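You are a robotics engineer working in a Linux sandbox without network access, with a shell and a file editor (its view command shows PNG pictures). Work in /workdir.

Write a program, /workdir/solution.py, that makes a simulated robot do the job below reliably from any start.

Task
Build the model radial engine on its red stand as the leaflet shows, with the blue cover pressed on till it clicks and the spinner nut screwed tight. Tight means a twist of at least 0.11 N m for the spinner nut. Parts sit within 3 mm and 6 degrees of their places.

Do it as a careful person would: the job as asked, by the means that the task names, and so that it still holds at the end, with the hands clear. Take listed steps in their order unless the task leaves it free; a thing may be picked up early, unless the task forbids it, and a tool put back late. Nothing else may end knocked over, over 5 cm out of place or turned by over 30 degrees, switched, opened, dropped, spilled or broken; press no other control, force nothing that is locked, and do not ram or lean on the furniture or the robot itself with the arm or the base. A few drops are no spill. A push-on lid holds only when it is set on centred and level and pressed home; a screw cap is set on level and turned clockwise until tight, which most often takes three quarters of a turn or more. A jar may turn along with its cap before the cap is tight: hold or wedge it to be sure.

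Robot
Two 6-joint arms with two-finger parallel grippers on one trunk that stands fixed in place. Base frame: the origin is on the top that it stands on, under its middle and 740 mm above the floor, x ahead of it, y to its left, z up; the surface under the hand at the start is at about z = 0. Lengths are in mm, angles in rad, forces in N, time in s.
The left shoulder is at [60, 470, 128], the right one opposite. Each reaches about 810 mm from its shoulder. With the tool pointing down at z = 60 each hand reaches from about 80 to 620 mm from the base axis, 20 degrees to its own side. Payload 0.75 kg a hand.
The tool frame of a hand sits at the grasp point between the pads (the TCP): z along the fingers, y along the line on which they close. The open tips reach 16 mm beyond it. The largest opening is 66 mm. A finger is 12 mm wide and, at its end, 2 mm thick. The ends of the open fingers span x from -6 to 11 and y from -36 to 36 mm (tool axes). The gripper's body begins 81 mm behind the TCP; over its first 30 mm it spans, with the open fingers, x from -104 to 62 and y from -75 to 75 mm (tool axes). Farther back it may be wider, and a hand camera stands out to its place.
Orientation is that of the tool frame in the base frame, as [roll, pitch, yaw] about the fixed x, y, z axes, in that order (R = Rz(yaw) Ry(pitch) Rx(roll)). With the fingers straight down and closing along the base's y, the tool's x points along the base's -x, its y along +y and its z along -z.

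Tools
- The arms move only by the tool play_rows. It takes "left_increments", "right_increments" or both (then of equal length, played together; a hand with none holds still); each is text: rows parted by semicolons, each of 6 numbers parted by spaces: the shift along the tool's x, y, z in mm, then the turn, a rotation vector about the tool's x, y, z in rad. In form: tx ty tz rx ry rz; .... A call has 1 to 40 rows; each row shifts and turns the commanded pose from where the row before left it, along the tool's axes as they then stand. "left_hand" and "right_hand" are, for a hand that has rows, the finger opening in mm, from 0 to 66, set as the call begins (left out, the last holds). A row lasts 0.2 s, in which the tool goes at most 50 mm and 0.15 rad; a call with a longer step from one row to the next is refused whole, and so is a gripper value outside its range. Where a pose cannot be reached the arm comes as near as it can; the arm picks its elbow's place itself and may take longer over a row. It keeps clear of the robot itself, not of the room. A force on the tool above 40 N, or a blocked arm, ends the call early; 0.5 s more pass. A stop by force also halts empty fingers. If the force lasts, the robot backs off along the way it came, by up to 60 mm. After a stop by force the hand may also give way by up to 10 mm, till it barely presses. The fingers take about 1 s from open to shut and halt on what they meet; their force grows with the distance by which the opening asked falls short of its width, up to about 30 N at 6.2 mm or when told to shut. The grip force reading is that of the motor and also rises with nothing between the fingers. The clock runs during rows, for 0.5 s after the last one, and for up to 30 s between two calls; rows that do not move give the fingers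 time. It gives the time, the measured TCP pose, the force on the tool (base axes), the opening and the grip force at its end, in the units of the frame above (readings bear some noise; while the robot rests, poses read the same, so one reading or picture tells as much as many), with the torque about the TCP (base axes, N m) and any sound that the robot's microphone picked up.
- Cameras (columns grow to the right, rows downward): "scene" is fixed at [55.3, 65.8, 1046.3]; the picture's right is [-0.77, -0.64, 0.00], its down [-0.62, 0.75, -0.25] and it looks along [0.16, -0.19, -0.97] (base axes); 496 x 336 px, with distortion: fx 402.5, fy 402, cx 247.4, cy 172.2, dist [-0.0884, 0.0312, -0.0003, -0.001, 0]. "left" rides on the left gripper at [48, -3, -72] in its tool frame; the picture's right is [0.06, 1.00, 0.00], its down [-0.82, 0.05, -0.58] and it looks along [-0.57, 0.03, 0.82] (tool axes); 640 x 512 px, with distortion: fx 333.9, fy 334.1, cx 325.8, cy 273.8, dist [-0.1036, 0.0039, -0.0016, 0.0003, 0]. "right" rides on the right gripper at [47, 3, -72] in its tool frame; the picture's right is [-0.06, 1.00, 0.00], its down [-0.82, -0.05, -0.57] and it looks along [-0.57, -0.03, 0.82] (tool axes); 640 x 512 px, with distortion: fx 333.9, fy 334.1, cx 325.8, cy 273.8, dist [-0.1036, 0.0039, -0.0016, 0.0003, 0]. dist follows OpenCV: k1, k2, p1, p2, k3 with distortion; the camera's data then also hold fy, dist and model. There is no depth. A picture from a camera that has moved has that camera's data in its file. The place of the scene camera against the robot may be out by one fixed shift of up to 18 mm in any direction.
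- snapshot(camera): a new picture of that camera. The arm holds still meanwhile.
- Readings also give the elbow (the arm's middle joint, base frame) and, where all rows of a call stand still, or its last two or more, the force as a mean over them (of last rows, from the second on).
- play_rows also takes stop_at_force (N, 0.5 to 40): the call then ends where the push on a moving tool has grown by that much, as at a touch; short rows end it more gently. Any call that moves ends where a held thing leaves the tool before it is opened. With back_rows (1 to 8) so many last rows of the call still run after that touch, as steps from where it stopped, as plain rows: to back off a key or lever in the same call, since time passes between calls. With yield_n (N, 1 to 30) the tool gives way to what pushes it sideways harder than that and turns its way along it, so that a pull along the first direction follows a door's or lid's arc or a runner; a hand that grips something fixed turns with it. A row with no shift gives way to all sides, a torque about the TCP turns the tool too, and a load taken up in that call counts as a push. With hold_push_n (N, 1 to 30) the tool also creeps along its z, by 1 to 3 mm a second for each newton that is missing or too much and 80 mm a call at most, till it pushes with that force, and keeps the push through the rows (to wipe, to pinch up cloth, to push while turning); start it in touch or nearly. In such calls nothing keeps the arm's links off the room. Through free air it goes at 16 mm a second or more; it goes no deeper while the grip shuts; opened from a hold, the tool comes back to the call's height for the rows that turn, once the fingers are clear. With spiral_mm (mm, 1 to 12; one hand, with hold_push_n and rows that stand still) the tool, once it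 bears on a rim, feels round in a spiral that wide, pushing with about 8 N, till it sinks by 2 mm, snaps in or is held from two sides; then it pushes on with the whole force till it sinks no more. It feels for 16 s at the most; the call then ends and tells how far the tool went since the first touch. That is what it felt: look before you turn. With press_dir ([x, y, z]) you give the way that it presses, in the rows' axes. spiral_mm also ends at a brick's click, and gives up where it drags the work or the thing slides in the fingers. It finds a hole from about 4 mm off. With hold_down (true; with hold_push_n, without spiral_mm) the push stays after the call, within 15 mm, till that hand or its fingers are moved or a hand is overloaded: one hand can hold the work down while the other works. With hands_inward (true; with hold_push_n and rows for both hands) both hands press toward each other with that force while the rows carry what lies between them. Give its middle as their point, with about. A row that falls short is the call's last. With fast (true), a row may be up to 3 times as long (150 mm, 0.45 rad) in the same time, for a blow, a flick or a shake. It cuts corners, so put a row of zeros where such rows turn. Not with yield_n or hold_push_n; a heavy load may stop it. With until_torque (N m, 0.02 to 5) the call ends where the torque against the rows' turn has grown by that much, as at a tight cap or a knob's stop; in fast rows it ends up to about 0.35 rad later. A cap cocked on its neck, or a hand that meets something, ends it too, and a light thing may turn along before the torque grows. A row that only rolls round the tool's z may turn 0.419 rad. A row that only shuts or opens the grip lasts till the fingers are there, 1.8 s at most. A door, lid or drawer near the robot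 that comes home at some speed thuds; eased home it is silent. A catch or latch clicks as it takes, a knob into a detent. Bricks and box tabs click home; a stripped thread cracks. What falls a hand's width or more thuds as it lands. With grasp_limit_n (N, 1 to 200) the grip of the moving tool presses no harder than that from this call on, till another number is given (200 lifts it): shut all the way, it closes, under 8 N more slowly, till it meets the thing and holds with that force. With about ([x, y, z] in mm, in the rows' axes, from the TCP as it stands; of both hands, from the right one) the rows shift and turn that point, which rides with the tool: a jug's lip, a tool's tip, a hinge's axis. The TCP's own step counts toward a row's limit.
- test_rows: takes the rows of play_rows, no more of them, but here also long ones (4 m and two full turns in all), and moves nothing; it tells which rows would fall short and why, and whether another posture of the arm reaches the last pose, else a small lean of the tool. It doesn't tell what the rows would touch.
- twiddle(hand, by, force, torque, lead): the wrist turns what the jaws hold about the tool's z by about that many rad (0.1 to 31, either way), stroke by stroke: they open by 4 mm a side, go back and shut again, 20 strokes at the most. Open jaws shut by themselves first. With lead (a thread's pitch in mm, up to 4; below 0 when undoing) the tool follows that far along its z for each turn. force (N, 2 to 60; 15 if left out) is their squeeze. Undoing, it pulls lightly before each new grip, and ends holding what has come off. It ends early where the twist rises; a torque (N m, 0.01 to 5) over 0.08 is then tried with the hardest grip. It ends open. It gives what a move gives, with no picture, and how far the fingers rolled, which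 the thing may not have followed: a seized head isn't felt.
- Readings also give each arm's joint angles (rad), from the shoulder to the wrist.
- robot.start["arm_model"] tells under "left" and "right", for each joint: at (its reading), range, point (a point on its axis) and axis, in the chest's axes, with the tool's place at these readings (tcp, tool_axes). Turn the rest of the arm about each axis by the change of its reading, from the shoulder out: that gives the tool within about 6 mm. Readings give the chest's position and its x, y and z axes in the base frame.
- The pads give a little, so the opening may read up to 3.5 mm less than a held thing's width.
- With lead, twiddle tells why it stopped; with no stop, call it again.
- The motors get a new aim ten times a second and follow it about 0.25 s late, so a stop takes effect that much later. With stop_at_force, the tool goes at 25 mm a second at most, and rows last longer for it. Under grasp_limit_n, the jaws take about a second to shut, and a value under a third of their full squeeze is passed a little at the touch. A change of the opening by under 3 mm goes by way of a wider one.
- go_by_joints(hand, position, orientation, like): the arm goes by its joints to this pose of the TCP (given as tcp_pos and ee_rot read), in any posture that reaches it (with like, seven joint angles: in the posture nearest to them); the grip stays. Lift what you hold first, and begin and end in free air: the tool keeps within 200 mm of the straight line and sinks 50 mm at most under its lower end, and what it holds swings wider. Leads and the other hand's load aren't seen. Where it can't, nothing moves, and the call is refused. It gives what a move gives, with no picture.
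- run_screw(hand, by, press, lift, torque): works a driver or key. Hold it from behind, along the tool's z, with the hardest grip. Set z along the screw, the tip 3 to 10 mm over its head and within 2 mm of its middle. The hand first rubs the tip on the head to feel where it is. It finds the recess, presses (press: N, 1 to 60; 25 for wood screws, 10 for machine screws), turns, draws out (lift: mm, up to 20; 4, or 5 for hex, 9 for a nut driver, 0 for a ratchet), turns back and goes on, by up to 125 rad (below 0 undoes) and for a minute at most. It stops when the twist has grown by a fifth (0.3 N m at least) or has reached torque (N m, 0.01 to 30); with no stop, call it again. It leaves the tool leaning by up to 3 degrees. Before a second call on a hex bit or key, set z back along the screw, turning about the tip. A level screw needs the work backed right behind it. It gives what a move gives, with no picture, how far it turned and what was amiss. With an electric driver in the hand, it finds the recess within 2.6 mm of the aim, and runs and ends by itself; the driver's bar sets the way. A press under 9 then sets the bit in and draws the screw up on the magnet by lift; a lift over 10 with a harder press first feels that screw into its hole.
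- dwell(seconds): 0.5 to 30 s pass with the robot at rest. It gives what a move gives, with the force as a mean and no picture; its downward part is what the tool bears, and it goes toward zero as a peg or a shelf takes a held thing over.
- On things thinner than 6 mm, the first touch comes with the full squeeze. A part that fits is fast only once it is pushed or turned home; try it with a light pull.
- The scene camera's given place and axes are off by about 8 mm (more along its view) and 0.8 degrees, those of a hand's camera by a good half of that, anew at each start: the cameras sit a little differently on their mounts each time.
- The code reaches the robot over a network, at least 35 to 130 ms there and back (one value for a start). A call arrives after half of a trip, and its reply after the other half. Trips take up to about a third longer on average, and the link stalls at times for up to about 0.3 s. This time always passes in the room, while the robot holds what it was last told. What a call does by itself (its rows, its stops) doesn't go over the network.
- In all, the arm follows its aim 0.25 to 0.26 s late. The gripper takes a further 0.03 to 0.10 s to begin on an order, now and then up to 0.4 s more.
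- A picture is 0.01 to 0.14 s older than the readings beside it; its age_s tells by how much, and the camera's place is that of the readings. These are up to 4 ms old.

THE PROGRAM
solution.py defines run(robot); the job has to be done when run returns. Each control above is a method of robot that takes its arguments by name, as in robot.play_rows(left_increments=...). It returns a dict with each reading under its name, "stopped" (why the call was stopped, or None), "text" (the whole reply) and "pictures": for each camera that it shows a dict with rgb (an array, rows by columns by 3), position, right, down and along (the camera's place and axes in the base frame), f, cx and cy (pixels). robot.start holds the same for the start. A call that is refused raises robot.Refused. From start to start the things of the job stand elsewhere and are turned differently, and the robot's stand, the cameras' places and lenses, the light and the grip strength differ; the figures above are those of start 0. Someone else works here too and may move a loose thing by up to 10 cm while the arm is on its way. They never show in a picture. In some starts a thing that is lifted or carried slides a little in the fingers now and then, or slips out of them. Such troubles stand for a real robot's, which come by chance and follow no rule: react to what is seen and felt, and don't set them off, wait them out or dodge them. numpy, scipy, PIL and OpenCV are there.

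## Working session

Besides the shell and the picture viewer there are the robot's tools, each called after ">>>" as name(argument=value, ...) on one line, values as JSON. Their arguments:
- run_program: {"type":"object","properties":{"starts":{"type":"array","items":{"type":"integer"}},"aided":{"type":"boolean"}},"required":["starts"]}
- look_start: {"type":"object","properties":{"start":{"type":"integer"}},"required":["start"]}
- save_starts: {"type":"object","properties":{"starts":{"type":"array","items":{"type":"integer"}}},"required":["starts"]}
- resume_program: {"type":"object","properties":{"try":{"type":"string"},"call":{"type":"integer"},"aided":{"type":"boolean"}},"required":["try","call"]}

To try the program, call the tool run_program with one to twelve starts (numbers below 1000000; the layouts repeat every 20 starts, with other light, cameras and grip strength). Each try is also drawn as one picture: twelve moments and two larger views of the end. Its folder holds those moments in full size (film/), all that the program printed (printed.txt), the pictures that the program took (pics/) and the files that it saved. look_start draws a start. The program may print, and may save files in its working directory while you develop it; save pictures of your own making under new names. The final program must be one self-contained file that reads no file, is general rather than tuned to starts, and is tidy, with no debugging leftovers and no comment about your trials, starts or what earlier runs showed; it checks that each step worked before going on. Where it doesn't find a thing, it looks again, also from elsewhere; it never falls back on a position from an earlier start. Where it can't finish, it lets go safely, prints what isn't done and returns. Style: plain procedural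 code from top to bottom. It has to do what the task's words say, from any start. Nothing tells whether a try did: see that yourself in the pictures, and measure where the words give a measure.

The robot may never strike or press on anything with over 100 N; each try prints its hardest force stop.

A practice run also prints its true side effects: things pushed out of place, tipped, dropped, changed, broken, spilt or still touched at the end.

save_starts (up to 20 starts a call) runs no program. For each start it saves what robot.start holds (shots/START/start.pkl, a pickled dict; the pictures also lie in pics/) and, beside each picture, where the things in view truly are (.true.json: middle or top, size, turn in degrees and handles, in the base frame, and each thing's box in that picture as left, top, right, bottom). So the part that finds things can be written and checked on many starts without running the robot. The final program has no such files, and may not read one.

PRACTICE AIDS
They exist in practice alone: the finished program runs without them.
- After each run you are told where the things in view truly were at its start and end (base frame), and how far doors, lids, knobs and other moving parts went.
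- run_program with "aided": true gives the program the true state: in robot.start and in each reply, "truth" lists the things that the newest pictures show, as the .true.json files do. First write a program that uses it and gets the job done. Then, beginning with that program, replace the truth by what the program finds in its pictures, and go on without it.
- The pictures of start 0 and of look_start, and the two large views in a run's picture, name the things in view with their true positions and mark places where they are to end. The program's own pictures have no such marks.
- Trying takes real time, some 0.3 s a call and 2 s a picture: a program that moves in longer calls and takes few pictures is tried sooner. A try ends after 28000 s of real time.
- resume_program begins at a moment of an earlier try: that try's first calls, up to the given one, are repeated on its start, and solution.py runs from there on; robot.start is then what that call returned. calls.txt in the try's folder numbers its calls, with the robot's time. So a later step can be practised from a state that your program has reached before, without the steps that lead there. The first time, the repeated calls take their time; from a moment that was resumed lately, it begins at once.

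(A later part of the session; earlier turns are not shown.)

```bash
cd /workdir; grep -n -i "force\b.*stop\|stop.*force\|reply" runs/042_start263/dbg.txt | head -40; cat runs/042_start263/printed.txt | tail -30
```

```text
191:[302  521]    reply play_rows stopped in row 5 (left hand): the force on the tool passed its limit at 40 N (the readings are from after the stop); the commanded pose is now the measured one {'stops so far': '1, the hardest at 40 N', 'stopped in row 5 (left hand)': 'the force on the tool passed its limit at 40 N (the readings are from after the stop); the commanded pose is now the measured one'}
192:[303  522]    reply go_by_joints stopped (left hand): the force on the tool passed its limit at 47 N (the readings are from after the stop); the commanded pose is now the measured one {'stops so far': '2, the hardest at 47 N', 'stopped (left hand)': 'the force on the tool passed its limit at 47 N (the readings are from after the stop); the commanded pose is now the measured one'}
193:[304  525]    reply play_rows stopped in row 12 (left hand): the force on the tool passed its limit at 40 N (the readings are from after the stop); the commanded pose is now the measured one {'stops so far': '3, the hardest at 47 N', 'stopped in row 12 (left hand)': 'the force on the tool passed its limit at 40 N (the readings are from after the stop); the commanded pose is now the measured one'}
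194:[305  526]    reply play_rows None {'stops so far': '3, the hardest at 47 N'}
195:[306  528]    reply play_rows None {'stops so far': '3, the hardest at 47 N'}
196:[307  530]    reply play_rows None {'stops so far': '3, the hardest at 47 N'}
197:[308  531]    reply dwell None {'stops so far': '3, the hardest at 47 N'}
199:[310  532]    reply go_by_joints None {'stops so far': '3, the hardest at 47 N'}
200:[311  538]    reply play_rows None {'stops so far': '3, the hardest at 47 N'}
201:[312  540]    reply play_rows None {'stops so far': '3, the hardest at 47 N'}
202:[313  541]    reply dwell None {'stops so far': '3, the hardest at 47 N'}
203:[315  545]    reply play_rows None {'stops so far': '3, the hardest at 47 N'}
204:[316  546]    reply dwell None {'stops so far': '3, the hardest at 47 N'}
207:[318  554]    reply play_rows None {'stops so far': '3, the hardest at 47 N'}
208:[319  559]    reply play_rows None {'stops so far': '3, the hardest at 47 N'}
209:[320  560]    reply dwell None {'stops so far': '3, the hardest at 47 N'}
211:[322  562]    reply play_rows None {'stops so far': '3, the hardest at 47 N'}
212:[323  565]    reply play_rows None {'stops so far': '3, the hardest at 47 N'}
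214:[324  566]    reply play_rows None {'stops so far': '3, the hardest at 47 N'}
216:[325  568]    reply play_rows None {'stops so far': '3, the hardest at 47 N'}
217:[326  570]    reply play_rows None {'stops so far': '3, the hardest at 47 N'}
218:[327  571]    reply dwell None {'stops so far': '3, the hardest at 47 N'}
220:[329  581]    reply play_rows None {'stops so far': '3, the hardest at 47 N'}
221:[330  583]    reply play_rows None {'stops so far': '3, the hardest at 47 N'}
222:[331  584]    reply dwell None {'stops so far': '3, the hardest at 47 N'}
224:[333  586]    reply play_rows None {'stops so far': '3, the hardest at 47 N'}
225:[334  587]    reply play_rows None {'stops so far': '3, the hardest at 47 N'}
226:[335  588]    reply play_rows None {'stops so far': '3, the hardest at 47 N'}
227:[336  590]    reply play_rows None {'stops so far': '3, the hardest at 47 N'}
228:[337  592]    reply play_rows None {'stops so far': '3, the hardest at 47 N'}
229:[338  593]    reply dwell None {'stops so far': '3, the hardest at 47 N'}
232:[340  599]    reply play_rows None {'stops so far': '3, the hardest at 47 N'}
233:[341  607]    reply play_rows None {'stops so far': '3, the hardest at 47 N'}
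234:[342  608]    reply dwell None {'stops so far': '3, the hardest at 47 N'}
236:[344  610]    reply play_rows None {'stops so far': '3, the hardest at 47 N'}
237:[345  610]    reply go_by_joints None {'stops so far': '3, the hardest at 47 N'}
238:[346  613]    reply play_rows None {'stops so far': '3, the hardest at 47 N'}
240:[347  614]    reply play_rows None {'stops so far': '3, the hardest at 47 N'}
242:[348  616]    reply play_rows None {'stops so far': '3, the hardest at 47 N'}
243:[349  618]    reply play_rows None {'stops so far': '3, the hardest at 47 N'}
Trying again: the finned cylinder slipped out of the fingers
The nut has stood up to a twist of 0.21 N m.
The engine is built.
```

```bash
cd /workdir; wc -l src/*; cat build.sh
```

```text
   169 src/10_math.py
   183 src/15_shapes.py
   216 src/20_motion.py
   141 src/25_world.py
   182 src/30_camera.py
   102 src/40_fit.py
   251 src/50_find.py
   218 src/55_survey.py
   236 src/60_plan.py
   397 src/70_handle.py
   165 src/75_nut.py
    35 src/80_start.py
    52 src/90_run.py
    78 src/dbg.py
  2425 total
#!/bin/bash
# build.sh main.py ... -> debug build with those files; build.sh final -> clean build
cd /workdir/src
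if [ "$1" = final ]; then cat [0-9]*.py | grep -v '# DBG' > ../solution.py
else cat [0-9]*.py dbg.py "$@" > ../solution.py; fi
python3 -m py_compile ../solution.py && wc -l ../solution.py
```

```bash
cd /workdir; sed -n 165,200p runs/042_start263/dbg.txt | cut -c1-330; sed -n 295,312p runs/042_start263/calls.txt | cut -c1-260
```

```text
[259  442] STATE cylinder 3 cpu 57
[259  442] MOVE left finned cylinder (5.9 246.3 23.0 | -0.0 0.0 -134.0) seat 0.7 grip (-4.9 1.9 10.8 | -10.0 -0.0 0.0)
[262  449]    place finned cylinder (5.5 246.0 23.5 | 1.2 -1.0 -134.5) moved (-0.4 -0.3 0.5 | 1.2 -1.0 -0.5) 0.68 0.89 
[265  454]    at grip [ 0.06 -0.59 -0.65]
[266  455]    shut 21.8 33.3
[270  460]    in hand  (0.0 0.1 -1.0 | 1.6 0.8 -0.1) 0.54 0.79 [0.48 0.47] w 21.8 
[273  466]    in hand  (0.0 0.1 -1.0 | 1.6 0.9 0.2) 0.51 0.80 [0.46 0.48] w 21.8 
[273  466]    engine (-0.0 0.1 0.0 | 0.0 0.0 0.0) 0.54 144 grid [ 0.31 -0.51 -0.57 -0.02  0.05  0.02]
[275  468]    lined up 1 [ 0.22 -0.31]
[275  468]    over gate [-0.17 -0.18 22.02]
[276  470]    by arm [-0.35  0.37 15.26]
[277  472]    by arm [-0.17  0.34 10.61]
[279  473]    in hand  (0.3 0.1 -1.2 | 1.2 1.3 0.1) 0.51 0.83 [0.46 0.49] w 21.8 
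[279  473]    engine (0.3 0.0 0.1 | -0.0 -0.0 0.0) 0.48 108 grid [ 0.29 -0.82 -0.52  0.03  0.03 -0.04]
[279  473]    gate 18.5 [-0.11  0.05 10.62]
[280  476]    down [ 0.14 -0.5   1.72]
[285  482]    engine (0.3 0.3 -0.2 | 0.1 -0.1 0.1) 0.58 222 grid [ 0.45 -0.53 -0.47 -0.03  0.06  0.01]
[285  482]    ON finned cylinder (-0.2 0.1 0.5 | 0.8 2.7 -0.1) 0.65 0.90 [0.62 0.62] 
[285  482]    ring True 0.37 0.37 (0.2 0.0 -0.4 | 0.3 0.5 0.1)
[285  482] STATE cylinder 4 cpu 62
[285  482] MOVE left finned cylinder (137.0 267.8 12.0 | 0.0 0.0 11.9) park (-140.0 -30.0 23.0 | 0.0 0.0 -90.0) 2.1 grip (-14.0 0.0 9.7 | -0.0 -16.0 180.0)
[288  489]    place finned cylinder (136.9 267.3 11.6 | -0.1 -0.9 11.5) moved (-0.2 -0.6 -0.4 | -0.1 -0.9 -0.3) 0.56 0.78 
[292  495]    at grip [0.38 0.16 0.41]
[293  496]    shut 22.1 33.3
[297  501]    in hand SLIDSLID (-6.2 0.2 11.8 | 2.3 -49.2 2.5) 0.56 0.60 [0.12 0.2  0.44] w 22.1 
[301  520]    in hand  (0.5 0.0 0.2 | 0.9 0.7 2.3) 0.55 0.80 [0.49 0.49] w 21.8 
[302  521]    reply play_rows stopped in row 5 (left hand): the force on the tool passed its limit at 40 N (the readings are from after the stop); the commanded pose is now the measured one {'stops so far': '1, the hardest at 40 N', 'stopped in row 5 (left hand)': 'the force on the tool passed its limit at 40 N (the readings are
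[303  522]    reply go_by_joints stopped (left hand): the force on the tool passed its limit at 47 N (the readings are from after the stop); the commanded pose is now the measured one {'stops so far': '2, the hardest at 47 N', 'stopped (left hand)': 'the force on the tool passed its limit at 47 N (the readings are from after the
[304  525]    reply play_rows stopped in row 12 (left hand): the force on the tool passed its limit at 40 N (the readings are from after the stop); the commanded pose is now the measured one {'stops so far': '3, the hardest at 47 N', 'stopped in row 12 (left hand)': 'the force on the tool passed its limit at 40 N (the readings a
[305  526]    reply play_rows None {'stops so far': '3, the hardest at 47 N'}
[306  528]    reply play_rows None {'stops so far': '3, the hardest at 47 N'}
[307  530]    reply play_rows None {'stops so far': '3, the hardest at 47 N'}
[308  531]    reply dwell None {'stops so far': '3, the hardest at 47 N'}
[309  531]    place finned cylinder (-115.1 -26.6 23.5 | -2.4 0.6 -89.7) moved (12.3 4.5 0.5 | -2.4 0.6 -2.1) 0.23 0.26 
[310  532]    reply go_by_joints None {'stops so far': '3, the hardest at 47 N'}
[311  538]    reply play_rows None {'stops so far': '3, the hardest at 47 N'}
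295 500.0 s play_rows
296 501.1 s dwell
297 501.1 s snapshot
298 513.0 s play_rows
299 518.5 s play_rows
300 519.6 s dwell
301 519.6 s snapshot
302 521.3 s play_rows
303 522.3 s go_by_joints
304 525.1 s play_rows
305 526.1 s play_rows
306 527.5 s play_rows
307 529.6 s play_rows
308 530.7 s dwell
309 530.7 s snapshot
310 531.8 s go_by_joints
311 537.6 s play_rows
312 540.3 s play_rows
```

```bash
cd /workdir; cat src/20_motion.py | grep -v '# DBG'; cat src/70_handle.py | grep -v '# DBG'
```

```text
# ---------------------------------------------------------------- moving

OPEN = 66.
STIFFNESS = np.array([43, 265, 227, 10, 37, 10]) * 1e3  # N mm a radian


def call(control, **args):
    try:
        reply = getattr(S.robot, control)(**args)
    except S.robot.Refused as refusal:
        raise Refusal('%s was refused: %s' % (control, refusal))
    take_readings(reply)
    return reply


def read_pose(reply, name):
    return pose(Rotation.from_euler('xyz', reply[name + '_ee_rot']).as_matrix(), reply[name + '_tcp_pos'])


def take_readings(reply):
    for arm in S.arms:
        if arm.name + '_tcp_pos' in reply:
            arm.q = inverse(arm, read_pose(reply, arm.name))
            arm.width = reply[arm.name + '_grip_width']
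            arm.twist = reply[arm.name + '_ft_torque'][2]
    for sound in re.findall('snap|click|pop', str(reply.get('heard'))):
        S.cover_fast = sound != 'pop'


def friction_band(arm, q):
    """Reading minus command at which each joint starts to move up (row 0) or down (row 1)."""
    load = stretch(q)
    return arm.band + 1e-3 * np.array([[-2.5, -11 + 30 * load, -3, -3, -3.5, -4],
                                       [2.5, 8 + 62 * load, 17, 3, 3.5, 4]])


def lag_for(arm, q, motion):
    """The lag of joints that move by motion; the middle of the band for those that hardly do."""
    low, high = friction_band(arm, q)
    return (low + high) / 2 - np.clip(motion / 1.2e-3, -1, 1) * (high - low) / 2


def learn_friction(arm, way):
    """After a slow move in free air each joint that went up or down lags by the edge of its band."""
    band, lag = friction_band(arm, arm.q), arm.q - arm.aim
    for row, sign in enumerate((1, -1)):
        surprise = np.clip(lag - band[row], -.008, .008)
        arm.band[row] += .35 * surprise * ((way == sign) | (surprise * sign < 0))
    arm.band += np.outer([-.5, .5], np.maximum(.002 - np.diff(friction_band(arm, arm.q), axis=0)[0], 0))


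def as_text(rows):
    return '; '.join(' '.join('%.5f' % v for v in row) for row in rows)


def went_through(arm, reply, aim):
    """Note the command that a move has left. False if the robot cut the move short."""
    cut = reply['stopped'] or any('out of reach' in key for key in reply)
    arm.aim = arm.q.copy() if cut else aim
    arm.aim_known = arm.aim_known and not cut
    if arm.load and (arm.width < arm.load.gap - 7 or 'left the tool' in str(reply['stopped'])):
        thing, arm.load = arm.load, None
        thing.pose = tool_at(arm) @ thing.in_hand
        lose(thing)
        raise Trouble('the %s slipped out of the fingers' % thing.kind.name)
    return not cut


def play(arm, aims, grip=None, rest=0, **options):
    """Command the joint angles in aims, a row each."""
    if not len(aims):
        aims, rest = [arm.aim], rest - 1
    aims = np.array(list(aims) + [aims[-1]] * rest)
    for first in range(0, len(aims), 40):
        part = aims[first:first + 40]
        T = forward(arm, np.vstack([arm.aim, part]))
        steps = [inv(a) @ b for a, b in zip(T, T[1:])]
        args = {arm.name + '_increments': as_text(np.r_[s[:3, 3], rotvec(s)] for s in steps)}
        if grip is not None and first == 0:
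            args[arm.name + '_hand'] = arm.grip = float(np.clip(grip, 0, OPEN))
        if not went_through(arm, call('play_rows', **args, **options), part[-1]):
            return False
    return True


def steer(arm, aim):
    """In free air: command joint angles absolutely, which is more exact than rows are."""
    aim = np.clip(aim, LOWEST - .08, HIGHEST + .06)
    T = forward(arm, aim)
    like = np.insert(aim * [-arm.side, 1, 1, -arm.side, 1, -arm.side], 2, 0)
    try:
        reply = call('go_by_joints', hand=arm.name, position=T[:3, 3].tolist(), like=like.tolist(),
                     orientation=Rotation.from_matrix(T[:3, :3]).as_euler('xyz').tolist())
    except Refusal:
        return play(arm, between(arm, arm.aim, aim), rest=1)
    arm.aim_known = True
    return went_through(arm, reply, aim)


def between(arm, a, b, step=36., swing=.125):
    """Joint angles from a to b, close enough together to be a row each."""
    for n in range(1, 200):
        path = np.linspace(a, b, n + 1)
        T = forward(arm, path)
        if (norm(np.diff(T[:, :3, 3], axis=0)).max() <= step
                and norm(rotvec(np.swapaxes(T[:-1], 1, 2) @ T[1:])).max() <= swing):
            return list(path[1:])


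def follow(arm, path, grip=None, rest=0, **options):
    """Go through joint angles, leading each joint by its friction."""
    ahead = np.diff(np.vstack([arm.q, path]), axis=0)
    ahead = ahead + np.vstack([ahead[1:], ahead[-1:]])
    aims = []
    for q, motion in zip(path, ahead):
        aims += between(arm, aims[-1] if aims else arm.aim, q - lag_for(arm, q, motion), 49, .148)
    return play(arm, aims, grip, rest, **options)


def glide(arm, T, step=10., grip=None, rest=1, free=True):
    """Move the tool along a straight line, step mm a row."""
    start, before = tool_at(arm), arm.q
    d = difference(T, start)
    n = int(max(norm(d[:3]) / step, norm(d[3:]) / .08)) + 1
    path = short_of_stops([joints_for(arm, nudged(start, d * (i + 1) / n)) for i in range(n)])
    done = follow(arm, path, grip, rest)
    if done and free and n > 2:
        last = path[-1] - path[-3]
        learn_friction(arm, np.sign(last) * (np.abs(last) > .005) * ((arm.q - before) * np.sign(last) > .005))
    return done


def jacobian(arm, point=(0, 0, 0)):
    """How a point of the tool shifts and turns with each joint."""
    T = tool_at(arm, arm.q + np.vstack([np.zeros(6), 1e-5 * np.eye(6)])) @ shift(*point)
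    return np.array([difference(moved, T[0]) for moved in T[1:]]).T * 1e5


def inch(arm, motion):
    """In free air: move some joints a little, and take the pull off the others so that they stay."""
    before, way = arm.q, np.sign(motion)
    lead, lag = lag_for(arm, before, way), arm.q - arm.aim
    lead = np.where((lag - lead) * way < 0, np.clip(lag, lead - .006, lead + .006), lead)
    done = steer(arm, before + motion - lead)
    if done:
        learn_friction(arm, way * ((arm.q - before) * way > .003))
    return done


def relax(arm):
    """Take the pull off all joints."""
    play(arm, between(arm, arm.aim, arm.q - lag_for(arm, arm.q, 0)), rest=1)


def settle(arm, T, across, along, angle, point=FINGERTIP, tries=4):
    """Bring a point of the tool to where T puts it, with as few of the large joints as will do."""
    scale = np.r_[1, 1, .5, 25, 25, 25]
    for _ in range(tries):
        miss = difference(T @ shift(*point), tool_at(arm) @ shift(*point))
        if norm(miss[:2]) < across and abs(miss[2]) < along and norm(miss[3:]) < angle:
            return
        J = jacobian(arm, point)
        miss[2] *= abs(miss[2]) > .8 * along
        for joints in ([3, 4, 5], [1, 3, 4, 5], [0, 1, 3, 4, 5], [1, 2, 3, 4, 5], range(6)):
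            motion = np.zeros(6)
            motion[joints] = np.linalg.lstsq((J * scale[:, None])[:, joints], miss * scale, rcond=None)[0]
            left = miss - J @ motion
            if norm(left[:2]) < .6 * across and abs(left[2]) < .6 * along and norm(left[3:]) < .8 * angle:
                break
        if not inch(arm, np.clip(motion, -.12, .12) * (np.abs(motion) > .0012)):
            return


def line_up(arm, point, target, across):
    """Turn the wrist till the shoulder alone would swing a point of the tool through target.
    The wrist's joints move in small jerks, so each is tried until it lands well and then left alone."""
    for attempt in range(14):
        J = jacobian(arm, point)[:3, [1, 3, 4]]
        wrist = np.linalg.solve(J, target - apply(tool_at(arm), point))[1:]
        off = np.abs(wrist) * norm(J[:2, 1:].T) > across * (1 + attempt / 14)
        if not off.any() and attempt:
            break
        inch(arm, np.r_[0, 0, 0, np.clip(wrist, -.04, .04) * off, 0])


def swing(arm, point, depth):
    """Lower a point of the tool, or raise it, by the shoulder alone; the other joints stay stuck."""
    motion = np.array([0, -depth / jacobian(arm, point)[2, 1], 0, 0, 0, 0])
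    start = arm.q - lag_for(arm, arm.q, motion)
    start[1] = (max if depth > 0 else min)(start[1], arm.aim[1])
    return play(arm, between(arm, arm.aim, start + motion, 2.5), rest=2)


def plunge(arm, T, point=(0, 0, 0), step=2.5):
    """A short way down or up to T by the shoulder, while the wrist keeps a point of the tool on its line."""
    joints, motion = [1, 3, 4, 5], np.zeros(6)
    miss = difference(T @ shift(*point), tool_at(arm) @ shift(*point))
    motion[joints] = np.linalg.solve(jacobian(arm, point)[[0, 1, 2, 5]][:, joints], miss[[0, 1, 2, 5]])
    return follow(arm, arm.q + np.outer(np.linspace(0, 1, int(abs(miss[2]) / step) + 2)[1:], np.clip(motion, -.1, .1)), rest=2)


def set_grip(arm, width, rest=3, **options):
    play(arm, [], width, rest, **options)


def bear_down(arm, force, point=(0, 0, 0), rest=2):
    """Press a point of the tool down with about this many newtons, by the shoulder; the other joints only stand firm."""
    torque = jacobian(arm, point)[2] * -force
    aim = arm.q - lag_for(arm, arm.q, np.array([0, .01, 0, 0, 0, 0]) * (force > 0)) + torque / STIFFNESS * [0, 1, 1, 1, 1, 0]
    return play(arm, np.linspace(arm.aim, aim, 3)[1:], rest=rest)


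# ---------------------------------------------------------------- picking and placing

def swung_fit(thing, pic, tool):
    """The best fit of a load that has swung far about the line between the pads."""
    def fit_from(T):
        thing.pose = T
        return refit(thing, pic, (3.5, .5, 3.5), (8, 8, 4), tool, apply(inv(T) @ tool, PADS))

    fits = [fit_from(tool @ shift(*PADS) @ turn(y=angle * DEG) @ shift(*-PADS) @ thing.gripped) for angle in (-60, -40, -20, 20, 40, 60)]
    fits.append(fit_from(max(fits, key=lambda fit: fit.score).pose))
    return max(fits, key=lambda fit: fit.score)


def check_in_hand(arm, pic):
    """Measure how the load sits in the fingers: much as it was gripped, unless the picture shows plainly that it has slid.
    Small round parts show their tilt poorly. False if the load is in plain view but no pose fits it."""
    thing, tool = arm.load, tool_at(arm)
    thing.pose, squat = tool @ thing.gripped, thing.kind.radius < 36 and len(thing.kind.turns) > 1
    pads, sway = shift(*apply(inv(thing.gripped), PADS)), (1.5, .6, 1) if squat else (3, 4, 3)
    prior = near(thing.pose @ pads, (1, .5, 1), sway, tool)
    fits = [judged(thing, tool @ thing.in_hand, [pic], lambda T: prior(T @ pads), (4, 2.5))]
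    in_view, doubts = fits[0].points > 0, [0, .035, .12][:2 + squat]
    if in_view:
        fits += [refit(thing, pic, (2.5, .5, 3), degrees, tool, pads[:3, 3]) for degrees in [sway] * int(squat) + [(4, 8, 2.5)]]
    if in_view and fits[0].match < .3 and max(fit.match for fit in fits) < .45:
        fits.append(swung_fit(thing, pic, tool))
        doubts.append(.1 if fits[-1].match > .42 else np.inf)
    best = np.argmax([fit.score - doubt for fit, doubt in zip(fits, doubts)])
    if fits[best].match > .3:
        thing.in_hand = inv(tool) @ fits[best].pose
        thing.gripped = thing.in_hand if best else thing.gripped
    thing.pose = tool @ thing.in_hand
    return fits[best].match > .3 or not in_view


def check_engine(pic):
    """Measure where the engine stands; it is loose on the mat. Once the cover hides the crankcase, the parts on it help."""
    names = ('cylinder', 'cover', 'housing', 'spacer') if S.parts['cover'][0].done else ()
    riders = [thing for name in names for thing in S.parts[name] if thing.done]
    flat = shift(*S.engine.pose[:2, 3]) @ turn(z=heading(S.engine.pose))
    fit = fit_shape(S.engine, flat, [pic], near(flat, (1.5, 1.5, .5), (.1, .1, 2)), count=500, riders=riders)
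    if fit.match < .38:
        wide = fit_shape(S.engine, flat, [pic], near(flat, (8, 8, .5), (.1, .1, 8)), (40, 40, 28, 20, 14, 7, 4, 2.5), 500, riders=riders)
        fit = wide if wide.match > fit.match + .06 else fit
    if fit.match > .28:
        moved, S.engine.pose = fit.pose @ inv(S.engine.pose), fit.pose
        for thing in S.things[1:]:
            if thing.pose is not None and not thing.held and on_stand(thing):
                thing.pose = moved @ thing.pose


def check_place(arm, thing):
    """Look at a part that should lie before the hand, and measure its pose. False if it isn't there."""
    pic = look(arm)
    if on_stand(thing):
        check_engine(pic)
        fit = refit(thing, pic, (1.2, 1.2, 1.5), (3, 3, 4))
    else:
        sway = 2 if levelled(thing.kind, thing.pose)[1] else 5
        fit = refit(thing, pic, (4, 4, .8), (sway, sway, 8))
    if fit.good:
        thing.pose = fit.pose @ turn(z=-heading(inv(thing.pose) @ fit.pose) * (len(thing.kind.turns) > 2))
    return fit.good


def reach_round(arm, T):
    """Bring the open fingers to the tool pose T, along their own direction. False if they don't get there."""
    glide(arm, T @ shift(z=-22), 7)
    settle(arm, T @ shift(z=-22), 1.8, 4, 2.5 * DEG, tries=2)
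    glide(arm, T, 4, rest=2)
    settle(arm, T, 1.3, .8, 2.5 * DEG, tries=3)
    miss = apply(inv(T) @ tool_at(arm), FINGERTIP) - FINGERTIP
    return norm(miss) < 4


def take_hold(move):
    """Check that the part still lies there, and shut the fingers on it."""
    arm, thing = move.arm, move.thing
    thing.pose = thing.pose @ move.turn
    opening, planned = min(move.gap + ROOM_TO_TAKE, OPEN), thing.pose @ move.grip
    thing.failed.append(planned)
    take_turn(arm)
    travel(arm, joints_for(arm, planned @ shift(z=-HOVER)), opening)
    if not check_place(arm, thing):
        lose(thing)
        raise Trouble('the %s is not where it was' % thing.kind.name)
    T = thing.pose @ move.grip
    spare, expected = elbow_room(arm, np.array([T, planned]), move.gap, ROOM_TO_TAKE, thing)
    if norm((T - planned)[:3, 3]) > 8 or spare < min(expected, .6) - 1.1:
        thing.failed.pop()
        raise Trouble('the %s has shifted' % thing.kind.name)
    if not reach_round(arm, T):
        raise Trouble('the fingers did not get round the %s' % thing.kind.name)
    set_grip(arm, 0, 4, grasp_limit_n=200)
    if not move.gap - 7.5 < arm.width < move.gap + 3:
        set_grip(arm, opening)
        glide(arm, T @ shift(z=-HOVER), 6)
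        lose(thing)
        raise Trouble('the fingers did not close on the %s' % thing.kind.name)
    tool = tool_at(arm)
    thing.in_hand = inv(tool) @ thing.pose
    thing.in_hand[1, 3] -= apply(inv(tool) @ T, FINGERTIP)[1] - move.aside
    thing.gripped, thing.held, thing.gap, arm.load = thing.in_hand, True, arm.width, thing


def lift(arm):
    thing, tool = arm.load, tool_at(arm)
    height = lift_for(thing)
    plunge(arm, shift(z=min(height, 14)) @ tool, FINGERTIP)
    glide(arm, shift(z=height) @ tool, 6)
    check_in_hand(arm, look(arm))
    thing.failed = []


def let_go(arm):
    """Open the fingers a little and draw back. Easing off first could pull the cover from its catch."""
    thing = arm.load
    if not (thing.kind is S.kinds.cover and S.cover_fast):
        relax(arm)
    thing.pose, thing.held, arm.load = tool_at(arm) @ thing.in_hand, False, None
    set_grip(arm, thing.gap + 1 + ROOM_TO_LEAVE)
    glide(arm, tool_at(arm) @ shift(z=-HOVER), 6)


def holding_at(thing, T, height):
    """The tool pose that holds a thing so high over the pose T."""
    return shift(z=height) @ T @ inv(thing.in_hand)


def leave(arm):
    """Let go of the load on the ground, and see how it has come to lie."""
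    thing = arm.load
    let_go(arm)
    thing.pose, thing.parked, thing.failed = levelled(thing.kind, rested(thing.kind, thing.pose))[0], thing.parked + 1, []
    if not check_place(arm, thing):
        lose(thing)


def drag(arm, aside):
    """Slide the load away from what it lies hard against."""
    tool = tool_at(arm)
    glide(arm, shift(*tool[:2, 1] * 4.5 * aside, .5) @ tool, 3, free=False)
    leave(arm)


def park(arm, goal):
    thing = arm.load
    travel(arm, joints_for(arm, holding_at(thing, goal, LIFT)))
    check_in_hand(arm, look(arm))
    glide(arm, holding_at(thing, goal, 5), 6)
    settle(arm, holding_at(thing, goal, 5), 4, 3, 2.5 * DEG, tries=1)
    plunge(arm, holding_at(thing, goal, -1.5))
    leave(arm)


def check_hold(arm, goal, measured=True):
    """Make sure that the load can still be seated as it is held."""
    thing = arm.load
    T = holding_at(thing, S.engine.pose @ goal, 0)
    q = joints_for(arm, T)
    reached = q[2] > .45 and norm(short_of_stops(q) - q) < .1
    behind_shaft = thing.kind is S.kinds.cylinder and thing.in_hand[2, 0] > np.sin(17 * DEG)
    if behind_shaft or not (measured and reached) or clearance(arm, T, thing.gap + 1, but=[thing]) < -2.5:
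        raise Trouble('the %s has slid too far in the fingers' % thing.kind.name)


def sight(arm, goal):
    """Measure the load and the engine in one picture."""
    pic = look(arm)
    measured = check_in_hand(arm, pic)
    check_engine(pic)
    check_hold(arm, goal, measured)


def off_seat(arm, goal):
    """Where the load's leading point is, against where it has to end."""
    nose = arm.load.kind.nose
    return apply(tool_at(arm) @ arm.load.in_hand, nose) - apply(S.engine.pose @ goal, nose)


def pass_gate(arm, goal, gate, across):
    """Line the load up just over a narrow place and let it in; failing that, feel around it."""
    thing = arm.load
    if off_seat(arm, goal)[2] > gate + 15:
        glide(arm, holding_at(thing, S.engine.pose @ goal, gate + 5), 4, free=False)
        sight(arm, goal)
    for aside in np.vstack([np.zeros((2, 3)), circle(.9, 0, 4), circle(1.5, 0, 5)]):
        T, nose = holding_at(thing, S.engine.pose @ goal @ shift(*aside), gate), apply(thing.in_hand, thing.kind.nose)
        rise = jacobian(arm, nose)[:, 1]
        lean = rise[3:] / rise[2] * (.7 * gate if gate < LAST_STRETCH else 0)  # the shoulder takes it back on the way down
        settle(arm, nudged(T @ shift(*nose), np.r_[0, 0, 4, lean]) @ shift(*-nose), 2.5, 2, 1.2 * DEG, nose)
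        line_up(arm, nose, apply(T, nose), across)
        for _ in range(2):
            if off_seat(arm, goal)[2] > gate - 3.3:
                swing(arm, nose, off_seat(arm, goal)[2] - gate + 4.5)
        sight(arm, goal)
        if off_seat(arm, goal)[2] < max(gate - 2.3, .6) or norm(off_seat(arm, goal) / [1.2, 1.2, 2.3]) < 1:
            return
        swing(arm, nose, off_seat(arm, goal)[2] - gate - 4)
        sight(arm, goal)
    raise Trouble('the %s does not go in' % thing.kind.name)


def snap_on(arm, point):
    """Press ever harder till the cover has clicked."""
    for force in (6, 10, 15, 20, 26, 32):
        if not S.cover_fast:
            bear_down(arm, force, point, 3)
    return S.cover_fast


def insert(arm, goal):
    thing = arm.load
    check_hold(arm, goal)
    travel(arm, short_of_stops(joints_for(arm, holding_at(thing, S.engine.pose @ goal, clear_height(thing.kind)))))
    sight(arm, goal)
    for gate, across in thing.kind.gates:
        pass_gate(arm, goal, gate, across)
    for attempt in range(3):
        if attempt:
            sight(arm, goal)
        if attempt or off_seat(arm, goal)[2] > LAST_STRETCH:
            glide(arm, holding_at(thing, S.engine.pose @ goal, 7), 4, free=False)
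        nose = apply(thing.in_hand, thing.kind.nose)
        plunge(arm, holding_at(thing, S.engine.pose @ goal, -2), nose)
        if snap_on(arm, nose) if thing.kind is S.kinds.cover else off_seat(arm, goal)[2] < 3.3:
            break
    went_down = off_seat(arm, goal)[2] < 3.3
    let_go(arm)
    check_seat(arm, thing, goal)
    if not (went_down and thing.done):
        look_at_seat(thing, goal)
    if not thing.done:
        raise Trouble('the %s is not on its seat' % thing.kind.name)


def check_ring(pic):
    """See that the exhaust ring, which lies loose under the cylinders, has not been knocked off its brackets."""
    ring = S.parts['exhaust'][0]
    seat = ring.pose = S.engine.pose @ ring.kind.seat
    seated, fits = refit(ring, pic, (.7, .7, .5), 1), []
    for aside in circle(13, 0, 6) if seated.score < .3 else []:
        ring.pose = seat @ shift(*aside)
        fits.append(refit(ring, pic, (5, 5, 3), (5, 5, 1)))
    fit = max([seated] + fits, key=lambda fit: fit.score)
    ring.done = not (fit.good and fit.score > seated.score + .12 and norm((fit.pose - seat)[:3, 3]) > 6)
    ring.pose = seat if ring.done else fit.pose


def check_seat(arm, thing, goal):
    """Count a part as done if a picture shows it on its seat, rather than on a ledge over it or where it was left."""
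    pic, fits = look(arm), []
    check_engine(pic)
    seat = S.engine.pose @ goal
    guesses = [seat] + [shift(z=gate) @ seat for gate, _ in thing.kind.gates if gate > 8]
    if thing.pose is not None and norm((thing.pose - seat)[:3, 3]) > 4:
        guesses.append(thing.pose)
    for T in guesses:
        thing.pose = T
        fits.append(refit(thing, pic, *(((.5, .5, 2.5), (3, 3, 6)) if T is seat else ((1.5, 1.5, 2.5), (5, 5, 6)))))
    fit = max(fits, key=lambda fit: fit.good + fit.score + .05 * (fit is fits[0]))
    off = inv(seat) @ fit.pose
    slack = 2.5 if thing.kind is S.kinds.cylinder else 4
    thing.done = fit.good and norm(off[:2, 3]) < 3 and off[2, 3] < slack and tilt(off) < 12 * DEG
    thing.pose = seat if thing.done and len(thing.kind.turns) > 2 else fit.pose
    if not fit.good:
        lose(thing)
    if thing.kind is S.kinds.cylinder and S.parts['exhaust'][0].done:
        check_ring(pic)


def look_at_seat(thing, goal):
    """See whether a part is on its seat, from the side, where its height shows."""
    arm, target = nearer_arm(), apply(S.engine.pose @ goal, thing.kind.middle)
    take_turn(arm)
    options = viewpoints(arm, target, 165)
    steepness = unit((tool_at(arm, options) @ arm.mount)[:, :3, 3] - target)[:, 2]
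    if go_to_best(arm, options, -np.abs(steepness - .83) - .02 * norm(options - arm.q)):
        check_seat(arm, thing, goal)


def put_aside(arm):
    """Put the load down on bare ground: flat if the hand can do that as it holds it, else on an edge."""
    thing = arm.load
    thing.pose = tool_at(arm) @ thing.in_hand
    lie = max((lie for lie, _ in ways_to_lie(thing)), key=lambda lie: thing.pose[2, :3] @ lie[2, :3])
    places, slant = parking_places(thing, lie), lie[:3, :3] @ np.cross(thing.pose[2, :3], lie[2, :3])
    if on_stand(thing):
        glide(arm, shift(z=lift_for(thing)) @ tool_at(arm), 4, free=False)
    for share in (0, .35, .7, 1):
        poses = places @ laid(thing.kind, turn(*slant * share) @ lie)
        T = poses @ inv(thing.in_hand)
        cost = strain(arm, T, LIFT) + np.arange(len(T)) / 200
        cost[clearance(arm, T, thing.gap + ROOM_TO_LEAVE, but=[thing]) < -2.5] = np.inf
        for P in poses[np.argsort(cost)][:min(np.isfinite(cost).sum(), 8)]:
            if route(arm, joints_for(arm, holding_at(thing, P, LIFT)), arm.width):
                return park(arm, P)
    raise Trouble('there is no place to put the %s down' % thing.kind.name)


def recover():
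    """After a mishap: hands empty and clear."""
    for arm in S.arms:
        for step in (put_aside, put_aside, let_go):
            try:
                if arm.load:
                    step(arm)
            except Exception as trouble:
                print('While clearing up:', trouble)
        if clearance(arm, tool_at(arm), arm.width) < 10:
            if arm.grip < arm.width - 3:
                set_grip(arm, arm.width + ROOM_TO_LEAVE)
            back, up = tool_at(arm) @ shift(z=-HOVER), shift(z=HOVER) @ tool_at(arm)
            glide(arm, back if off_pole(arm, joints_for(arm, back)) > POLE_ROOM - 10 else up, 6)


def persist(step, *args, tries=3):
    """Do a step, and after a mishap clear up and do it again."""
    for left in reversed(range(tries)):
        try:
            return step(*args)
        except Exception as trouble:
            recover()
            if not left:
                raise
            print('Trying again:', trouble)


def bring(name, slot):
    """Bring a loose part of this kind to its seat on the engine, by way of the mat where it needs another grip."""
    things = [thing for thing in S.parts[name] if not thing.done]
    if not things or name != 'exhaust' and not S.parts['exhaust'][0].done:
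        return
    seat = turn(z=slot * SECTOR) @ things[0].kind.seat
    for _ in range(5):
        for thing in things:
            if thing.pose is None and thing.last is not None and norm(thing.last[:2]) < STAND_RADIUS + 30:
                look_at_seat(thing, seat)
                if thing.done:
                    return
            if thing.pose is None and (thing.last is not None or all(other.pose is None for other in things)):
                search(thing)
        found = [thing for thing in things if thing.pose is not None]
        for thing in found:
            thing.pose = levelled(thing.kind, thing.pose)[0]
        begun = [thing for thing in found if thing.parked or on_stand(thing)]
        move = plan(begun or found, seat)
        if not np.isfinite(move.cost):
            lose(move.thing)
            raise Trouble('no hand can take the %s as it lies' % move.thing.kind.name)
        take_hold(move)
        if move.aside:
            drag(move.arm, move.aside)
            continue
        lift(move.arm)
        if not move.parking:
            return insert(move.arm, move.goal)
        park(move.arm, move.goal)
    raise Trouble('the %s does not get into a grip that seats it' % things[0].kind.name)


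def mount(name, slot=0):
    persist(bring, name, slot, tries=8)


def take_off(thing):
    """If a part is on the engine, put it back on the mat."""
    thing.done = False
    if thing.pose is None and thing.last is not None:
        search(thing)
    if thing.pose is not None and on_stand(thing):
        takes = np.array([taking(arm, thing) for arm in S.arms])
        cost = takes.min(1) + thing.kind.grips.costs + 3 * ~thing.kind.grips.seating
        if not np.isfinite(cost.min()):
            raise Trouble('no hand can take the %s off the engine' % thing.kind.name)
        move = move_of(thing, takes, best_of(cost), None, cost.min(), True)
        take_hold(move)
        lift(move.arm)
        put_aside(move.arm)
```

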